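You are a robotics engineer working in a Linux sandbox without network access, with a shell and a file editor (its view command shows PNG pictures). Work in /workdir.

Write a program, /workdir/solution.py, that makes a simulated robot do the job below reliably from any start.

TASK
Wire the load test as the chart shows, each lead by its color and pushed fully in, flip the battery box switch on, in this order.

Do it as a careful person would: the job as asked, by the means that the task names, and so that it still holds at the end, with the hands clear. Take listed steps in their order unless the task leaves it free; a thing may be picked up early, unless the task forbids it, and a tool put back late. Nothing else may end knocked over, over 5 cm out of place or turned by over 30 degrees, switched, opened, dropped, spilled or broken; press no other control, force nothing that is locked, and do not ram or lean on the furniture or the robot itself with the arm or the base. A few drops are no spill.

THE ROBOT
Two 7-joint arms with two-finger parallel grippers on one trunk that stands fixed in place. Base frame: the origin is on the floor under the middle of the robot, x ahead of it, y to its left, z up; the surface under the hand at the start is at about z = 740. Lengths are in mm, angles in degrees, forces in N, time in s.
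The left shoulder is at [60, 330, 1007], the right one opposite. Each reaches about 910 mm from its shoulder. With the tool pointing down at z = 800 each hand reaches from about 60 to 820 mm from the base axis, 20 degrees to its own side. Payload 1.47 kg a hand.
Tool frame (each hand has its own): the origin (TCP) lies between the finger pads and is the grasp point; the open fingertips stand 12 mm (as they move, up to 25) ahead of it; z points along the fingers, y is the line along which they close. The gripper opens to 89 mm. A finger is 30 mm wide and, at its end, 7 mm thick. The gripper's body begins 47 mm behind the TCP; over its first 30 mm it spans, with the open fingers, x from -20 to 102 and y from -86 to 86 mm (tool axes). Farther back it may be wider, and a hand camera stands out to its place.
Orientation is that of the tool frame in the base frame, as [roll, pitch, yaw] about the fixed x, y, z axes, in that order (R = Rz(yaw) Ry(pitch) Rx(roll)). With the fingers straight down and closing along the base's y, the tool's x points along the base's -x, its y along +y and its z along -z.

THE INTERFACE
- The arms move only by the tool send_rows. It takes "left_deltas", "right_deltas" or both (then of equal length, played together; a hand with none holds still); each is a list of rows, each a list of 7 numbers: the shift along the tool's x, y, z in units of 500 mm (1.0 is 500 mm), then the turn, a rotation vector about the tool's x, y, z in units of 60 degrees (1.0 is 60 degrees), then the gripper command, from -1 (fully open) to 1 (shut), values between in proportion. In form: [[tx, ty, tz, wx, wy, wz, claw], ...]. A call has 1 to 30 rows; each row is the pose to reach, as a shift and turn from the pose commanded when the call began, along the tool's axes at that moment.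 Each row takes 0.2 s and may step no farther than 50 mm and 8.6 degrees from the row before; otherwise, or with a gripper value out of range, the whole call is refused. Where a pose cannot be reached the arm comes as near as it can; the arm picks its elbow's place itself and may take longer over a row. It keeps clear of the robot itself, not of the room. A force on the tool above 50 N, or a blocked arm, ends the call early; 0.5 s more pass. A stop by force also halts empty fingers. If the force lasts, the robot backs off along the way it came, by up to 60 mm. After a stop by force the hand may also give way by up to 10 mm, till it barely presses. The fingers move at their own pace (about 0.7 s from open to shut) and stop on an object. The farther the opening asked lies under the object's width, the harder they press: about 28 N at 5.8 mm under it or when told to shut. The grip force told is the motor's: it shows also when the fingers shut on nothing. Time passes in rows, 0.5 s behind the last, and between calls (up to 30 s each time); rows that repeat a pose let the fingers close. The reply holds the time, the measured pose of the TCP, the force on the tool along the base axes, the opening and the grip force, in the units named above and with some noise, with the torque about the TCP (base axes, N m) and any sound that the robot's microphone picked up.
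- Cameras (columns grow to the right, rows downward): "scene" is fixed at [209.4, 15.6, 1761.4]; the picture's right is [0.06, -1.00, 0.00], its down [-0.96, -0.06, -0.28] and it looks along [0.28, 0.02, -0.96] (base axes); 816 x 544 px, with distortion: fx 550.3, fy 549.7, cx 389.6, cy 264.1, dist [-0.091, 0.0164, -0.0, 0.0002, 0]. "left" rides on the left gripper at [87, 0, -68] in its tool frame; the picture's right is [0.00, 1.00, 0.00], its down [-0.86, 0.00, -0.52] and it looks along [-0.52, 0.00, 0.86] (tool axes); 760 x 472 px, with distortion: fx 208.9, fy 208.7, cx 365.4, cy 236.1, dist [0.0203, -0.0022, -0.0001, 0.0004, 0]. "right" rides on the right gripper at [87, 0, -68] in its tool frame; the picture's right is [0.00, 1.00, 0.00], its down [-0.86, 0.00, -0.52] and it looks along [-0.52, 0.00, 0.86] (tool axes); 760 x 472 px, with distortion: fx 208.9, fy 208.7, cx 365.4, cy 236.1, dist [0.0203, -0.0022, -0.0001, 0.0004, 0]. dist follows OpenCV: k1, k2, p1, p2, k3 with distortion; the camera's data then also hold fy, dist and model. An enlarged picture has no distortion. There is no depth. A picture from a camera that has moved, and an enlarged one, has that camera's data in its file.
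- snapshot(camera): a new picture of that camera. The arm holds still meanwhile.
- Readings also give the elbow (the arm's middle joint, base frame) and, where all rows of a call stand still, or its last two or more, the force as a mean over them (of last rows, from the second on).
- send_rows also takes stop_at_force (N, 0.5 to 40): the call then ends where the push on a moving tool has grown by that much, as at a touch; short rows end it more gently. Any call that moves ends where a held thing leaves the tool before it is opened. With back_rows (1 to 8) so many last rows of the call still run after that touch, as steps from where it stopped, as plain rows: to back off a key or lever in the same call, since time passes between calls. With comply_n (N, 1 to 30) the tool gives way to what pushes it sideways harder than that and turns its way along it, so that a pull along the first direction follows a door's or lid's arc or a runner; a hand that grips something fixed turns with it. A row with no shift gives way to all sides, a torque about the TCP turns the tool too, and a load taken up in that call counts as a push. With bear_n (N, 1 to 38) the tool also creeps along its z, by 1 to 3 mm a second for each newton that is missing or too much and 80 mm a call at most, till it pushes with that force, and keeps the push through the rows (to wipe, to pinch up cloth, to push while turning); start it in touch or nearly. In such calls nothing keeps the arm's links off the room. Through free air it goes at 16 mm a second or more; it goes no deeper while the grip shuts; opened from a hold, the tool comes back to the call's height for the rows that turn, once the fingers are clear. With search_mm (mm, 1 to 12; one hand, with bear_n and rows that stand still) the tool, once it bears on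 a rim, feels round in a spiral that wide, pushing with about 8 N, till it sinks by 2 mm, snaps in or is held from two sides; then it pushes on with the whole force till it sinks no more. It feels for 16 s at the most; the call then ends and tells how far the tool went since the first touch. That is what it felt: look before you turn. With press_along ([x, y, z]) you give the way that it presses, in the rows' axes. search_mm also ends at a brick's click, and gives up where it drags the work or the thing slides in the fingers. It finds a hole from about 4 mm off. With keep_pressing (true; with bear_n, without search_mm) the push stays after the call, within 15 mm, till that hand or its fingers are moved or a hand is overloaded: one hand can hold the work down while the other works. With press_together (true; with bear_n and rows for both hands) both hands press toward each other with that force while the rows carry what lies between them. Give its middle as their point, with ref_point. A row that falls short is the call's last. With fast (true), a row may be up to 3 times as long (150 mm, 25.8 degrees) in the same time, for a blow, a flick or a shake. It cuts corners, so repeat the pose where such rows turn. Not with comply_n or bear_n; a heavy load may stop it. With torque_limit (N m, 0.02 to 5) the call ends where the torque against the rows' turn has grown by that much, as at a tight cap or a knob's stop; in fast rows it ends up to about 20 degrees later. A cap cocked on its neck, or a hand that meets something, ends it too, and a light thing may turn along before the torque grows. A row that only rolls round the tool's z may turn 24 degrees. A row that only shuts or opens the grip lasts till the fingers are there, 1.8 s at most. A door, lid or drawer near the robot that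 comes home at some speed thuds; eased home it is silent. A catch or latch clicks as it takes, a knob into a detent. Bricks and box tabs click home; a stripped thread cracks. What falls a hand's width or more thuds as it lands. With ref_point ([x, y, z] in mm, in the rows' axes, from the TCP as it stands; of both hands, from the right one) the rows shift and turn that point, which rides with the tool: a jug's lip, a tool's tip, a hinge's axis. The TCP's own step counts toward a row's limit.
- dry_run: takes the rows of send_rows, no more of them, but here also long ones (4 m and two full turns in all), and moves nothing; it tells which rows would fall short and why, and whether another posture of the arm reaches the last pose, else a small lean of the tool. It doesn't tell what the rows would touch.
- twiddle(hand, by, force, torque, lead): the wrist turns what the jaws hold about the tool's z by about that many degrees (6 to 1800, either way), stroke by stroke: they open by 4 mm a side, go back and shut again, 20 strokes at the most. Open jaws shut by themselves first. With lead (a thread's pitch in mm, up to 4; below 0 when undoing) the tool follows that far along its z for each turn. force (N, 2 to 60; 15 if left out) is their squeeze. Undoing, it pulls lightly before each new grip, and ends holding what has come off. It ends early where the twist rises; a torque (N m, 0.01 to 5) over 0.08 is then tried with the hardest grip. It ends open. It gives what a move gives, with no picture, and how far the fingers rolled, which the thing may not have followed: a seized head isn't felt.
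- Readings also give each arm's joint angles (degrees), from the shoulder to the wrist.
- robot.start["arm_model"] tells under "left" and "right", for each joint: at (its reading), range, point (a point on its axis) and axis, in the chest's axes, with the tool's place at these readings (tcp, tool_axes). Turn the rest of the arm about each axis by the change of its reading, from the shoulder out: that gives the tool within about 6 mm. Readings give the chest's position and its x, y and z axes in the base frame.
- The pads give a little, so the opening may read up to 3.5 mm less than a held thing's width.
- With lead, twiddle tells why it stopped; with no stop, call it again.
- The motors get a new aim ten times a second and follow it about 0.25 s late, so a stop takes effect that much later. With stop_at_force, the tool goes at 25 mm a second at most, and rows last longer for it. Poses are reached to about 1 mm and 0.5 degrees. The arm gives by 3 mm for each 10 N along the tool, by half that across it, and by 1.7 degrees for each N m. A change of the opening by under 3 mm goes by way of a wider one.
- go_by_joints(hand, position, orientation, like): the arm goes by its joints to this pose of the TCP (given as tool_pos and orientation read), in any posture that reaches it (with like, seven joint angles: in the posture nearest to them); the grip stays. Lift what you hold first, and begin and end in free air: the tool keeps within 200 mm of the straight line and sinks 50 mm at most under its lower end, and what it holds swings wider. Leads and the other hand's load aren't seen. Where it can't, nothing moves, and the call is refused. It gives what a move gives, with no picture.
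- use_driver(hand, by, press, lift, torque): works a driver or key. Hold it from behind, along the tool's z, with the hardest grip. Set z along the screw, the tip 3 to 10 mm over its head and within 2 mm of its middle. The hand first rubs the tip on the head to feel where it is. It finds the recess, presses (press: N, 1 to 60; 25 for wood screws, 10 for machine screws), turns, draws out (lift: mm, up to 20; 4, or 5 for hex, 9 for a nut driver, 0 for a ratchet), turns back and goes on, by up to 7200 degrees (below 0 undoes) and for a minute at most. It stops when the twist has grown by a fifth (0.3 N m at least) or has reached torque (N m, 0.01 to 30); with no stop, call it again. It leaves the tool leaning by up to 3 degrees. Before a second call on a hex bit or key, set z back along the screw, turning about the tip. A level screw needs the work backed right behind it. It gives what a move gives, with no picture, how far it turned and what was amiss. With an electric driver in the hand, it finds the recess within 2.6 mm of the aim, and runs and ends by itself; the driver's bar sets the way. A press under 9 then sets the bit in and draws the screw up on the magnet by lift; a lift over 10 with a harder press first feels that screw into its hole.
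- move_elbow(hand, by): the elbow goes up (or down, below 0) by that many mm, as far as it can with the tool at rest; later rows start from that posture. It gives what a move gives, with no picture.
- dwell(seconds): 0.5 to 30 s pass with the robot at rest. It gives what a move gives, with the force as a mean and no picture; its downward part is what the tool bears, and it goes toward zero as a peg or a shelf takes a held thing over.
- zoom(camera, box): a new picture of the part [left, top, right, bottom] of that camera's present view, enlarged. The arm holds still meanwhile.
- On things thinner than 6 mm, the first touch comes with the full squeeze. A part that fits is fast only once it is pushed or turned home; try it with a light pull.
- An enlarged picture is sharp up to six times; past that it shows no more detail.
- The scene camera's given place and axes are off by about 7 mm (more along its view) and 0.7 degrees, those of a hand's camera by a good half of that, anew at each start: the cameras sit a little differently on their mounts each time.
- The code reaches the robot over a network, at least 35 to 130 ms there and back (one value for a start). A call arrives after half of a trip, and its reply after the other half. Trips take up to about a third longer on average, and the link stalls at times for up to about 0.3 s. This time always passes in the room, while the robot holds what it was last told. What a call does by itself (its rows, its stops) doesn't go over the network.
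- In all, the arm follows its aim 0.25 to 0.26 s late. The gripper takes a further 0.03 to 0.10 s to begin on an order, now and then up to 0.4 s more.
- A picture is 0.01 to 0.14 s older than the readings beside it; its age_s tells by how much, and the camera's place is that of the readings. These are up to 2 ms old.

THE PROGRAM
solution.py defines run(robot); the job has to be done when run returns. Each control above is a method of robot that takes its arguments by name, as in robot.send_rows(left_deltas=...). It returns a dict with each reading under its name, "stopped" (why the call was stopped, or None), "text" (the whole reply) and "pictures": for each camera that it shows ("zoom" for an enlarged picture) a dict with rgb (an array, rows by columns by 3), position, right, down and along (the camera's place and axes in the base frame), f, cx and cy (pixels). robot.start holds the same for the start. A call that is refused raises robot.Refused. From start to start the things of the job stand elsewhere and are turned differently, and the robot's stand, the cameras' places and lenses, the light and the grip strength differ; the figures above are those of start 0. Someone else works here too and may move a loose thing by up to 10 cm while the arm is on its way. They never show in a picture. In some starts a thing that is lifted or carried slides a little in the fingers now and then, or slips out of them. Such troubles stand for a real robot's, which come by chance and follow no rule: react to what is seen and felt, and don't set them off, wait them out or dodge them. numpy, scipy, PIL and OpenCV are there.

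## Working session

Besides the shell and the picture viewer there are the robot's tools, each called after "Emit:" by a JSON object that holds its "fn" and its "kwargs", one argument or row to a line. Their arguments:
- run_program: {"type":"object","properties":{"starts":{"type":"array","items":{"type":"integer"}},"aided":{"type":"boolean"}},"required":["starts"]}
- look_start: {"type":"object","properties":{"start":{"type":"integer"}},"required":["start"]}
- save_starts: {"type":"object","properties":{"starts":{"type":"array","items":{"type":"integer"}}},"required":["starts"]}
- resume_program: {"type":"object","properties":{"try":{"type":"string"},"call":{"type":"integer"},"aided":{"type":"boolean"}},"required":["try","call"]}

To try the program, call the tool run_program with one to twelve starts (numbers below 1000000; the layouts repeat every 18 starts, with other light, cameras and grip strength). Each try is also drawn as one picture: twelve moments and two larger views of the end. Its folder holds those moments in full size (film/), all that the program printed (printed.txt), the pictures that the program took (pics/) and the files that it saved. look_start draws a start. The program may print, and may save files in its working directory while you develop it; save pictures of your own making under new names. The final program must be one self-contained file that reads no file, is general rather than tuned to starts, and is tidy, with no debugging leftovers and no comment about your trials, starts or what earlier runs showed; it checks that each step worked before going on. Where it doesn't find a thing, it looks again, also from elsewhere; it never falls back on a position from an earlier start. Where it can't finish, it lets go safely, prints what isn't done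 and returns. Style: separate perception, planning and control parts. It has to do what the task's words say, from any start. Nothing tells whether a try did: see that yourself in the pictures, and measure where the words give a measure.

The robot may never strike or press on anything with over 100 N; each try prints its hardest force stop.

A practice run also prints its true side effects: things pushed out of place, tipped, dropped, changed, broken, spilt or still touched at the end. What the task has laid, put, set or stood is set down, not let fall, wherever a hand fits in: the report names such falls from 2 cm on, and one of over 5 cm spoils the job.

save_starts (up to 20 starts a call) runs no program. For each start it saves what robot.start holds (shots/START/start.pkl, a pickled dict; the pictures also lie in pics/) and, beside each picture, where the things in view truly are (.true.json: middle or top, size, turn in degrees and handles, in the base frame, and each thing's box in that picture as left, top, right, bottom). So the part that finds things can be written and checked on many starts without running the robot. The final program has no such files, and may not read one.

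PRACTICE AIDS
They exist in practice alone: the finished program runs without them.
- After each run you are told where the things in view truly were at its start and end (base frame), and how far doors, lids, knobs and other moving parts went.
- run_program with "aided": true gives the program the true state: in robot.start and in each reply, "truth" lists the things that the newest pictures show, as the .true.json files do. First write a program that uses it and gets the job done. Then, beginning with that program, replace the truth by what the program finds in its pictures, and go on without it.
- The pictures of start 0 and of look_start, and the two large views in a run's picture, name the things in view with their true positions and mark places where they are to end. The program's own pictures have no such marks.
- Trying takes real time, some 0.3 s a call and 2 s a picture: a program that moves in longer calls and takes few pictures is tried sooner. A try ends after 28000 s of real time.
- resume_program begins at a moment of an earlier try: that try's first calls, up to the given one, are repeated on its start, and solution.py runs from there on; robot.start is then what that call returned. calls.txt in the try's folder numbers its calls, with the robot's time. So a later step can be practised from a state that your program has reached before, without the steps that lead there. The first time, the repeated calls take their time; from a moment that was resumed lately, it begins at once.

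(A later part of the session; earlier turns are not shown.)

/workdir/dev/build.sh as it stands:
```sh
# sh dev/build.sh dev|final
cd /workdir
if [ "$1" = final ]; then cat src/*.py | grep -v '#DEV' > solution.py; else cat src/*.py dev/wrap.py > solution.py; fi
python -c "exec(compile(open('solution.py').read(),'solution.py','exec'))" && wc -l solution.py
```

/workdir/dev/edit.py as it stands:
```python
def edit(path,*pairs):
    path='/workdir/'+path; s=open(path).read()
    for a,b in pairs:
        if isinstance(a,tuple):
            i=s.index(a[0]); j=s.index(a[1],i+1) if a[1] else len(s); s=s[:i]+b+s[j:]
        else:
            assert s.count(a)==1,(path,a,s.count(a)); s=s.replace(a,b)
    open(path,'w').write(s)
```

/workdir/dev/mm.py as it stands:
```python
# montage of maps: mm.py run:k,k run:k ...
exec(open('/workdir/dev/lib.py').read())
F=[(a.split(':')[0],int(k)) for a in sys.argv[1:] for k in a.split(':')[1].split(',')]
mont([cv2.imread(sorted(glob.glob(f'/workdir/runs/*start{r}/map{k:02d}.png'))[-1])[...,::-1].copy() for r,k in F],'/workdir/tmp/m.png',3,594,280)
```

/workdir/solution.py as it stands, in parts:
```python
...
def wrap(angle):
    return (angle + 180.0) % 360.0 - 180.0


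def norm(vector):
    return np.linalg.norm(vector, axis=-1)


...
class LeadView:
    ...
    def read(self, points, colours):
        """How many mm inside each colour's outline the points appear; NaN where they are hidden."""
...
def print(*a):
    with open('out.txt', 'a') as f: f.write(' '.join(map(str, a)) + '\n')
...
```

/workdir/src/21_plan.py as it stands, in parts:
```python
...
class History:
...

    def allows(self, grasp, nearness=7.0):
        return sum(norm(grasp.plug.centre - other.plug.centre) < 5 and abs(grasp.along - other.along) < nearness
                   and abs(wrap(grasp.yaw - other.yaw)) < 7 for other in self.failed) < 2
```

```bash
cd /workdir && grep -E "^==|touch|wiring|Done|inspect" runs/021_start874612/out.txt | cut -c1-230 | tail -n +24 | head -120; python dev/mm.py 874612:11,12,13,20,26,28
```

```text
   touch 0.2 [-0.6  0.3  0.6]
== 12 call 416 t 701.4 [('red', 'blue')] ('left', 'red', None, -59.0, 11.0, array([-80.,  24.,   0.]), 8.0, 0.0) [('blue', ['red'])]
   touch 3.3 [ 0.3 -0.1  0.9]
wiring: something lies under a finger
inspect {('battery', '-'): -0.6, ('ammeter', 'OUT'): -0.8, ('converter', 'IN-'): -1.0, ('converter', 'IN+'): -1.0, ('converter', 'OUT+'): -1.0, ('load', '+'): -1.2}
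== 13 call 450 t 755.2 [('red', 'blue')] ('left', 'red', None, -51.0, 11.0, array([-69.,  24.,   0.]), 8.0, 0.0) [('blue', ['red'])]
   touch 3.4 [-0.9 -0.7  0.3]
wiring: something lies under a finger
inspect {('battery', '-'): -1.0, ('ammeter', 'OUT'): -0.2, ('converter', 'IN-'): -0.6, ('converter', 'IN+'): -0.6, ('converter', 'OUT+'): -0.6, ('load', '+'): -0.8}
== 14 call 485 t 809.5 [('red', 'blue')] ('left', 'red', None, -59.0, 11.0, array([-73.,  32.,   0.]), 8.0, 0.0) [('blue', ['red'])]
   touch 3.4 [-0.2 -0.2  1.4]
wiring: something lies under a finger
inspect {('battery', '-'): -0.6, ('ammeter', 'OUT'): -0.4, ('converter', 'IN-'): -0.6, ('converter', 'IN+'): -0.6, ('converter', 'OUT+'): -0.4, ('load', '+'): -1.0}
== 15 call 519 t 861.1 [('red', 'blue')] ('left', 'red', None, -51.0, 11.0, array([-81.,  32.,   0.]), 8.0, 0.0) [('blue', ['red'])]
   touch 3.1 [0.4 1.4 1.2]
wiring: something lies under a finger
inspect {('battery', '-'): -0.8, ('ammeter', 'OUT'): 0.0, ('converter', 'IN-'): -1.0, ('converter', 'IN+'): -1.0, ('converter', 'OUT+'): -1.0, ('load', '+'): -1.2}
== 16 call 554 t 914.3 [('red', 'blue')] ('left', 'red', None, -59.0, 11.0, array([-72.,  24.,   0.]), 8.0, 0.0) [('blue', ['red'])]
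   touch 3.3 [0.4 0.8 1. ]
wiring: something lies under a finger
inspect {('battery', '-'): -0.8, ('ammeter', 'OUT'): 0.0, ('converter', 'IN-'): 0.0, ('converter', 'IN+'): 0.0, ('converter', 'OUT+'): -0.2, ('load', '+'): -0.6}
== 17 call 589 t 968.8 [('red', 'blue')] ('left', 'red', None, -59.0, 11.0, array([-73.,  24.,   0.]), 8.0, 0.0) [('blue', ['red'])]
   touch 3.4 [0.  0.7 1. ]
wiring: something lies under a finger
inspect {('battery', '-'): -0.8, ('ammeter', 'OUT'): -0.2, ('converter', 'IN-'): -1.0, ('converter', 'IN+'): -1.0, ('converter', 'OUT+'): -1.0, ('load', '+'): -1.2}
== 18 call 623 t 1019.8 [('red', 'blue')] ('left', 'red', None, -67.0, 11.0, array([-73.,  24.,   0.]), 8.0, 0.0) [('blue', ['red'])]
   touch 3.1 [-0.3  0.6  1.8]
wiring: something lies under a finger
inspect {('battery', '-'): -0.4, ('ammeter', 'OUT'): -0.6, ('converter', 'IN-'): -0.4, ('converter', 'IN+'): -0.4, ('converter', 'OUT+'): -0.4, ('load', '+'): -1.4}
== 19 call 657 t 1072.8 [('red', 'blue')] ('left', 'red', None, -67.0, 11.0, array([-82.,  32.,   0.]), 8.0, 0.0) [('blue', ['red'])]
   touch 3.4 [0.1 0.9 1.4]
wiring: something lies under a finger
inspect {('battery', '-'): -0.8, ('ammeter', 'OUT'): 0.0, ('converter', 'IN-'): -0.8, ('converter', 'IN+'): -0.6, ('converter', 'OUT+'): -0.6, ('load', '+'): -1.0}
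== 20 call 692 t 1127.2 [('red', 'blue')] ('left', 'red', None, -59.0, 11.0, array([-74.,  24.,   0.]), 8.0, 0.0) [('blue', ['red'])]
   touch 3.2 [ 0.3 -1.4  1. ]
wiring: something lies under a finger
inspect {('battery', '-'): -0.6, ('ammeter', 'OUT'): -0.6, ('converter', 'IN-'): -0.8, ('converter', 'IN+'): -0.6, ('converter', 'OUT+'): -0.6, ('load', '+'): -1.0}
== 21 call 726 t 1180.9 [('red', 'blue')] ('left', 'red', None, -75.0, 11.0, array([-94.,  24.,   0.]), 8.0, 0.0) [('blue', ['red'])]
   touch 3.0 [-0.8 -0.1  1.1]
wiring: something lies under a finger
inspect {('battery', '-'): -0.8, ('ammeter', 'OUT'): -0.4, ('converter', 'IN-'): -0.8, ('converter', 'IN+'): -0.6, ('converter', 'OUT+'): -0.6, ('load', '+'): -1.4}
== 22 call 760 t 1232.0 [('red', 'blue')] ('left', 'red', None, -59.0, 11.0, array([-85.,  24.,   0.]), 8.0, 0.0) [('blue', ['red'])]
   touch 3.4 [-0.2 -0.6  0.8]
wiring: something lies under a finger
inspect {('battery', '-'): -1.0, ('ammeter', 'OUT'): -0.2, ('converter', 'IN-'): -0.8, ('converter', 'IN+'): -0.8, ('converter', 'OUT+'): -0.6, ('load', '+'): -1.0}
== 23 call 795 t 1283.9 [('red', 'blue')] ('left', 'red', None, -59.0, 11.0, array([-85.,  24.,   0.]), 8.0, 0.0) [('blue', ['red'])]
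   touch 3.1 [0.1 0.8 1.2]
wiring: something lies under a finger
inspect {('battery', '-'): -0.8, ('ammeter', 'OUT'): -0.2, ('converter', 'IN-'): -0.4, ('converter', 'IN+'): -0.2, ('converter', 'OUT+'): -0.2, ('load', '+'): -1.2}
== 24 call 829 t 1335.8 [('red', 'blue')] ('left', 'red', None, -67.0, 11.0, array([-85.,  24.,   0.]), 8.0, 0.0) [('blue', ['red'])]
   touch 3.4 [0.3 1.9 1.3]
wiring: something lies under a finger
inspect {('battery', '-'): -0.6, ('ammeter', 'OUT'): 0.0, ('converter', 'IN-'): -0.8, ('converter', 'IN+'): -0.8, ('converter', 'OUT+'): -0.8, ('load', '+'): -1.2}
== 25 call 864 t 1388.0 [('red', 'blue')] ('left', 'red', None, -75.0, 11.0, array([-82.,  24.,   0.]), 8.0, 0.0) [('blue', ['red'])]
   touch -0.1 [-0.1 -0.3  1. ]
== 26 call 891 t 1429.4 [('red', 'blue')] ('left', 'red', ('ammeter', 'IN'), -8.0, 18.0, array([175.,  28.,  36.]), 42.0, 0.0) [('blue', ['red'])]
   touch 0.2 [ 0.7 -0.7  0.7]
== 27 call 925 t 1485.8 [('red', 'blue')] ('right', 'red', None, 1.0, 14.5, array([-15.,  72.,   0.]), 18.0, 0.0) [('blue', ['red'])]
   touch 0.0 [ 0.  -0.7  0.1]
== 28 call 953 t 1533.2 [('red', 'blue')] ('left', 'red', ('battery', '+'), -8.0, 24.6, array([193., 242.,  36.]), 45.0, 0.0) []
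   touch 0.0 [-0.5  0.1  0.3]
== 29 call 986 t 1593.9 [('blue',)] ('right', 'blue', ('load', '-'), -8.0, 18.0, array([ 187., -142.,   36.]), 42.0, 3.9321631716474763) []
   touch 0.0 [1.4 0.4 0.5]
== 30 call 1021 t 1652.4 [('blue',)] ('left', 'blue', ('converter', 'OUT-'), -8.0, 18.0, array([159., -78.,  36.]), 42.0, 0.0) []
   touch 0.2 [-0.3  0.3 -0.2]
inspect {('battery', '+'): -0.8, ('battery', '-'): -1.0, ('ammeter', 'IN'): -0.6, ('ammeter', 'OUT'): -0.4, ('converter', 'IN-'): -0.4, ('converter', 'IN+'): -0.2, ('converter', 'OUT+'): -0.4, ('converter', 'OUT-'): -0.6, ('load',
Done: all ten plugs are in, and the switch is on.
```

View /workdir/tmp/m.png

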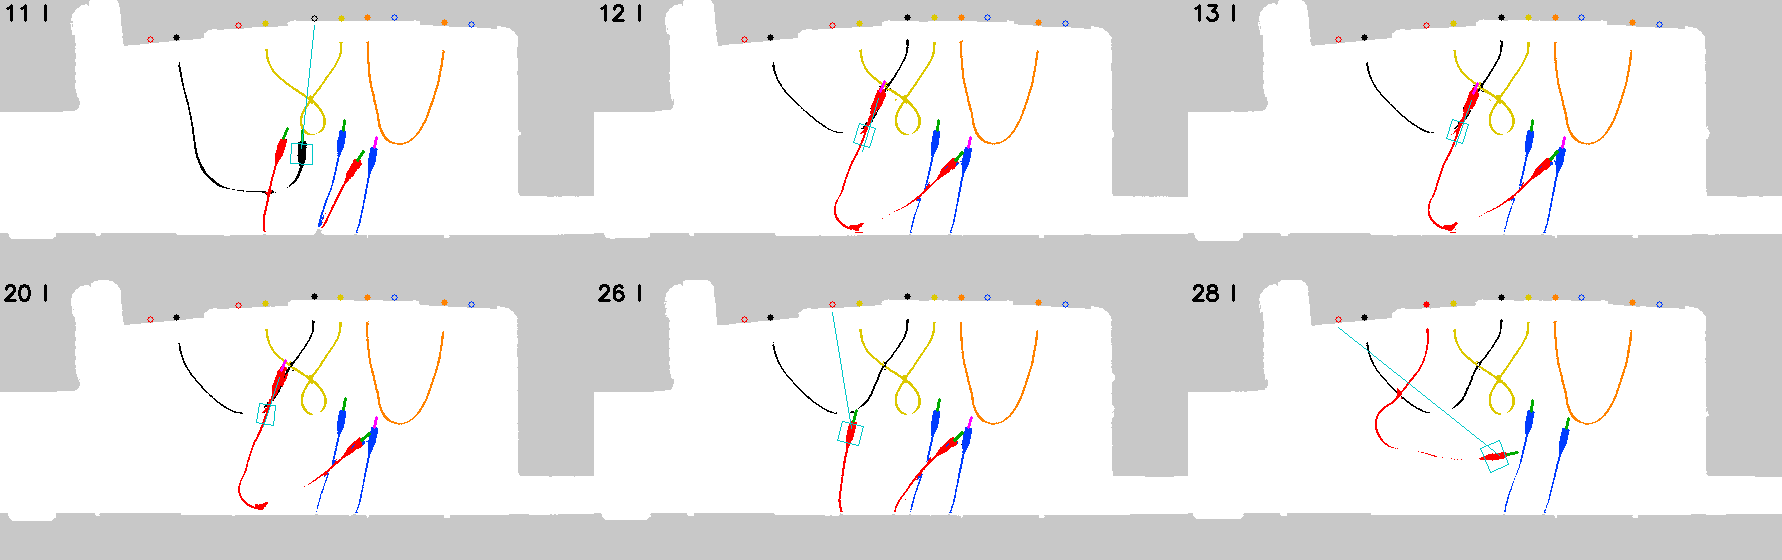

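```bash
cd /workdir && grep -vE "box |loose" runs/021_start939840/out.txt | cut -c1-330 | tail -n 42; ls runs/021_start939840 | head -40; python dev/mm.py 939840:11,12,13,14,15 917171:14
```

```text
   a 11.6 [-2.67  0.35  1.55]
   b 1.3 [-13.35   1.27   2.52] ['heard: snap'] 10.7
== 10 call 364 t 629.4 [('black', 'yellow')] ('left', 'black', ('converter', 'IN-'), -8.0, 18.0, array([110., -90.,  36.]), 42.0, 0.0) [('black', ['yellow'])]
   close (array([-0.69,  0.69,  0.02]), np.float64(-0.3))
   touch -0.1 [ 0.1 -0.9  0.8]
   gap 10.9 0
   line up [0.  0.3 0. ] [ 0.02  0.9  -1.5 ] 10.9
   a 11.0 [-2.88  0.95  1.2 ]
   b -0.3 [-11.08   3.49   4.79] ['heard: snap'] 10.9
== 11 call 398 t 687.3 [('yellow',)] ('left', 'yellow', None, -67.0, 11.0, array([-45.,  78.,   0.]), 8.0, 0.0) []
   close (array([0., 0., 0.]), np.float64(0.0))
   gap 2.7 -8
== 12 call 423 t 732.4 [('yellow',)] ('left', 'yellow', None, 13.0, 18.0, array([-68.,  -8.,   0.]), 31.0, 0.0) []
   close (array([0.56, 0.42, 0.  ]), np.float64(0.4))
   touch 1.5 [0.  0.8 1. ]
   gap 11.7 0
wiring: the left hand was stopped: stopped in row 5 (left hand): the force on the tool changed by as much as was asked; the commanded pose now lies on the row's line, as far along as the tool got
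inspect {('battery', '+'): -0.2, ('battery', '-'): 0.8, ('ammeter', 'IN'): -0.8, ('converter', 'IN-'): -0.4, ('converter', 'OUT+'): -0.2, ('converter', 'OUT-'): 0.0, ('load', '+'): 0.2, ('load', '-'): 0.2}
== 13 call 463 t 800.4 [('yellow',)] ('left', 'yellow', None, -43.0, 11.0, array([-64.,  -8.,  -5.]), 8.0, 0.0) []
   posture [ -71.   47.  111.  144.  -48.   67. -103.] [ -71.8   51.1  123.7  134.5  -40.8   82.4 -104.5]
   close (array([0., 0., 0.]), np.float64(0.0))
   touch -0.1 [-0.4 -0.4  0.1]
   gap 2.9 -4
== 14 call 491 t 843.6 [('yellow',)] ('left', 'yellow', ('ammeter', 'OUT'), -8.0, 18.0, array([221., -44.,  36.]), 55.5, 0.0) []
   close (array([ 0.55,  0.52, -0.  ]), np.float64(-0.1))
   touch 0.1 [ 0.2  0.2 -0.7]
   gap 10.6 0
   line up [0.   0.15 0.  ] [ 0.01  0.75 -0.15] 10.6
   a 11.2 [-1.74  0.96  1.26]
   b -1.9 [-8.23  1.12  2.25] ['heard: snap'] 10.6
== 15 call 525 t 904.6 [('yellow',)] ('left', 'yellow', ('converter', 'IN+'), -8.0, 18.0, array([ 204., -259.,   36.]), 55.5, 0.0) []
   close (array([ 0.05, -0.58,  0.  ]), np.float64(0.1))
   touch -0.0 [-0.3 -0.2  0.1]
   gap 10.8 0
   line up [-0.21 -1.05  0.  ] [ 0.02  0.75 -1.5 ] 10.8
   a 11.0 [-2.24  0.74 -1.34]
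   b -0.6 [-12.09   4.48   2.49] ['heard: snap'] 10.8
inspect {('battery', '+'): -0.6, ('battery', '-'): 0.4, ('ammeter', 'IN'): -0.4, ('ammeter', 'OUT'): -0.8, ('converter', 'IN-'): -0.6, ('converter', 'IN+'): -0.4, ('converter', 'OUT+'): -0.2, ('converter', 'OUT-'): -0.4, ('load', '+'): 0.2, ('load', '-'): 0.0}
   press 88.8 [ 0.  -0.4  1.8] ['heard: snap', 'heard: click']
   press 89.1 [0.3 0.  0.7] ['heard: snap', 'heard: click']
Done: all ten plugs are in, and the switch is on.
real 1426 cpu 93
calls.txt
film
film.png
log.pkl
map00.png
map01.png
map02.png
map03.png
map04.png
map05.png
map06.png
map07.png
map08.png
map09.png
map10.png
map11.png
map12.png
map13.png
map14.png
map15.png
out.txt
pics
printed.txt
solution.py
states.pkl
```

View /workdir/tmp/m.png

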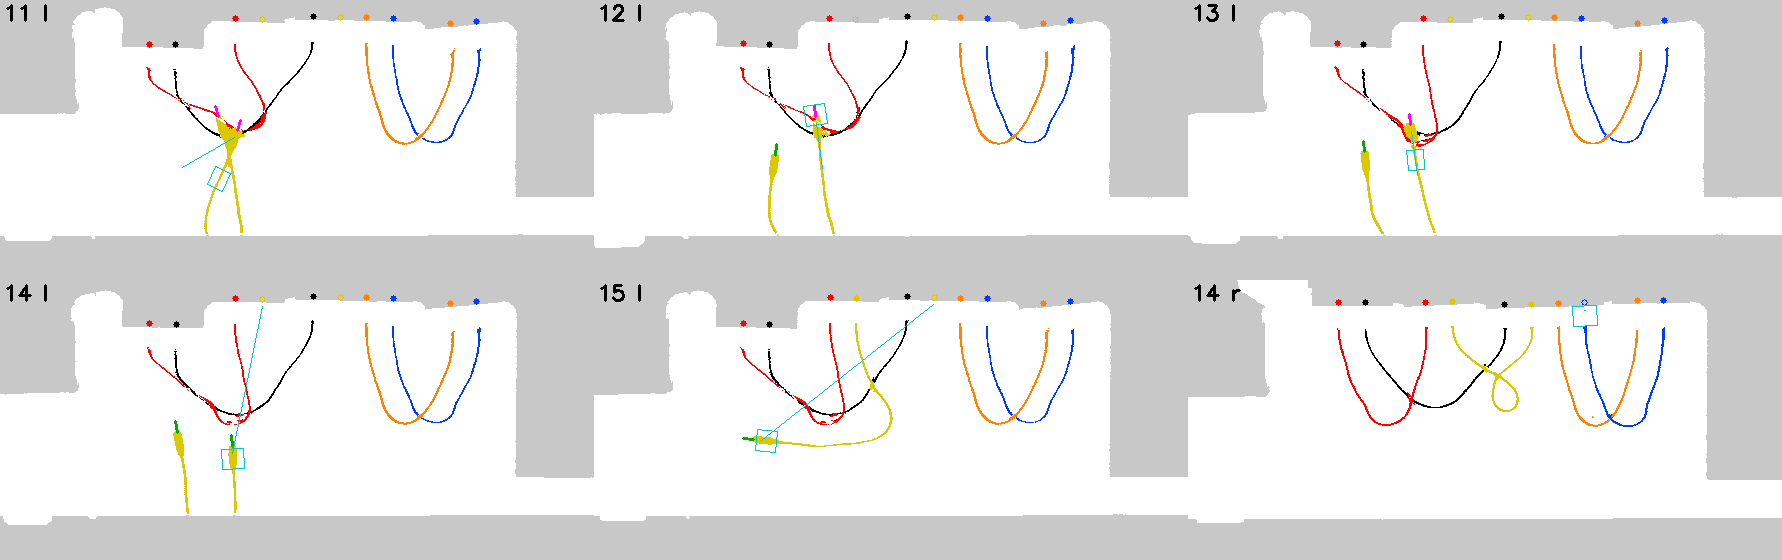

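View /workdir/runs/021_start939840/film.png

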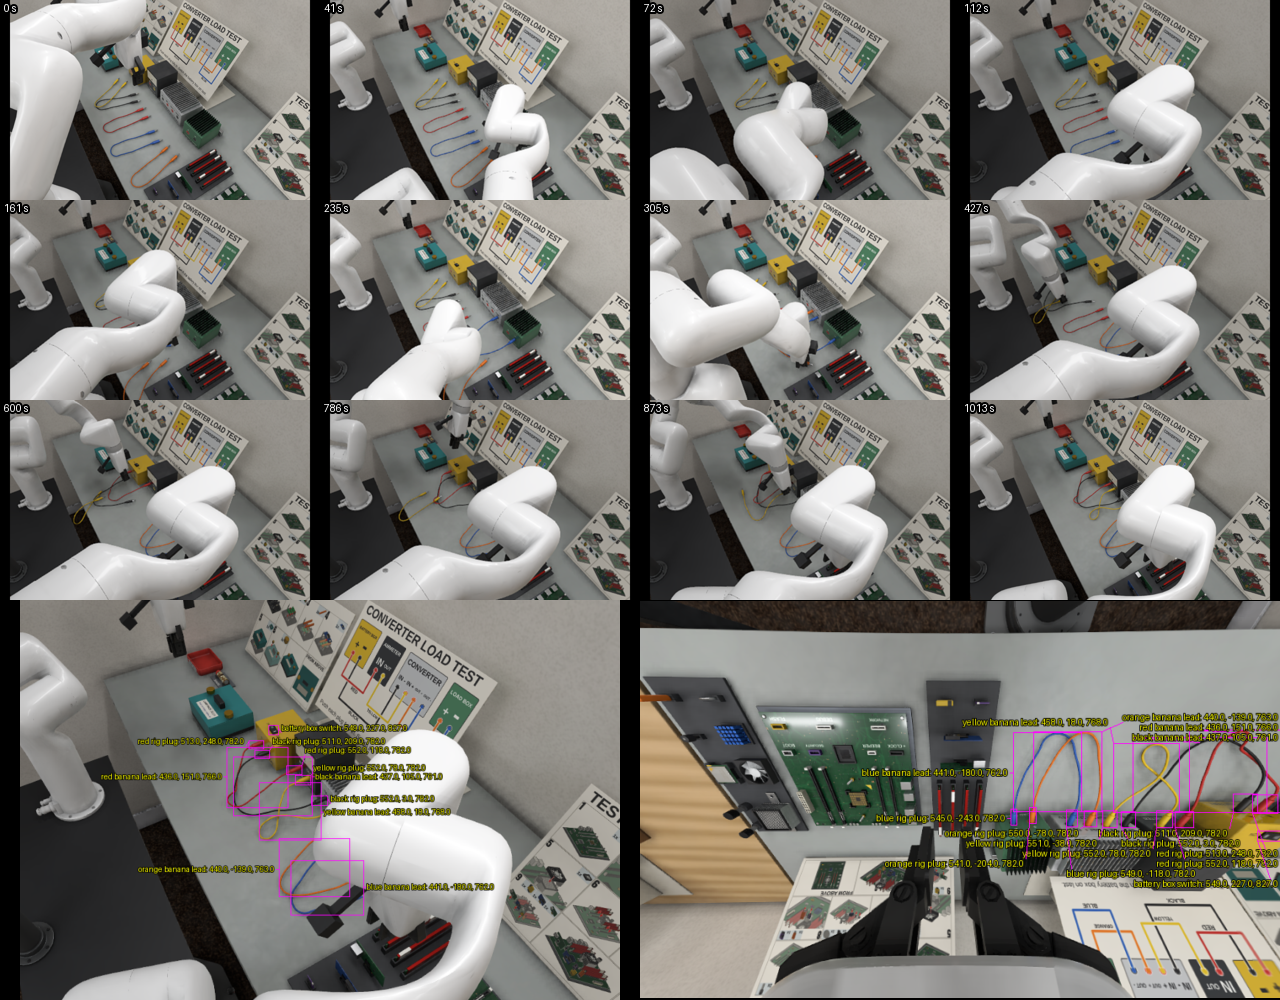

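```bash
cd /workdir && cp -r src tmp/src_021 && cat > tmp/e.py <<'EOF'
exec(open('dev/edit.py').read())
edit('src/21_plan.py',
("""    def allows(self, grasp, nearness=7.0):
        return sum(norm(grasp.plug.centre - other.plug.centre) < 5 and abs(grasp.along - other.along) < nearness
                   and abs(wrap(grasp.yaw - other.yaw)) < 7 for other in self.failed) < 2
""",
"""    def allows(self, grasp, nearness=7.0):
        nearness, skew = (20.0, 180.0) if grasp.on_cable else (nearness, 7.0)
        return sum(norm(grasp.plug.centre - other.plug.centre) < 5 and abs(grasp.along - other.along) < nearness
                   and abs(wrap(grasp.yaw - other.yaw)) < skew for other in self.failed) < 2
"""))
EOF
python tmp/e.py && sh dev/build.sh final && grep -n "print(\|DEV\|open(" solution.py; awk 'length>120' solution.py | wc -l
python - <<'EOF'
import random
random.seed(22)
print([random.randrange(1000,55000)*18+l for l in range(18)])
print([random.randrange(1000,55000)*18+l for l in range(18)])
print([random.randrange(1000,55000)*18+l for l in range(18)])
EOF
```

```text
1732 solution.py
1644:            print(f"{title}: {trouble}")
1653:                print(f"clearing the hands: {trouble}")
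1724:            print(f"Not done: the {COLOUR_OF[name, label]} plug is not in {name} {label}.")
1725:        print("Done: all ten plugs are in, and the switch is on." if self.switched_on
0
[183582, 304201, 45848, 741225, 545458, 235355, 846060, 160261, 890450, 786447, 425746, 952967, 111972, 291379, 335642, 76587, 394846, 727145]
[229302, 669151, 826364, 882831, 525262, 853331, 75138, 698821, 43154, 713475, 329392, 384491, 515244, 242293, 230972, 149613, 705526, 644219]
[877824, 930979, 686036, 90147, 841846, 403079, 740328, 412963, 322838, 235593, 481816, 386615, 939432, 785803, 625874, 185775, 347758, 337229]
```

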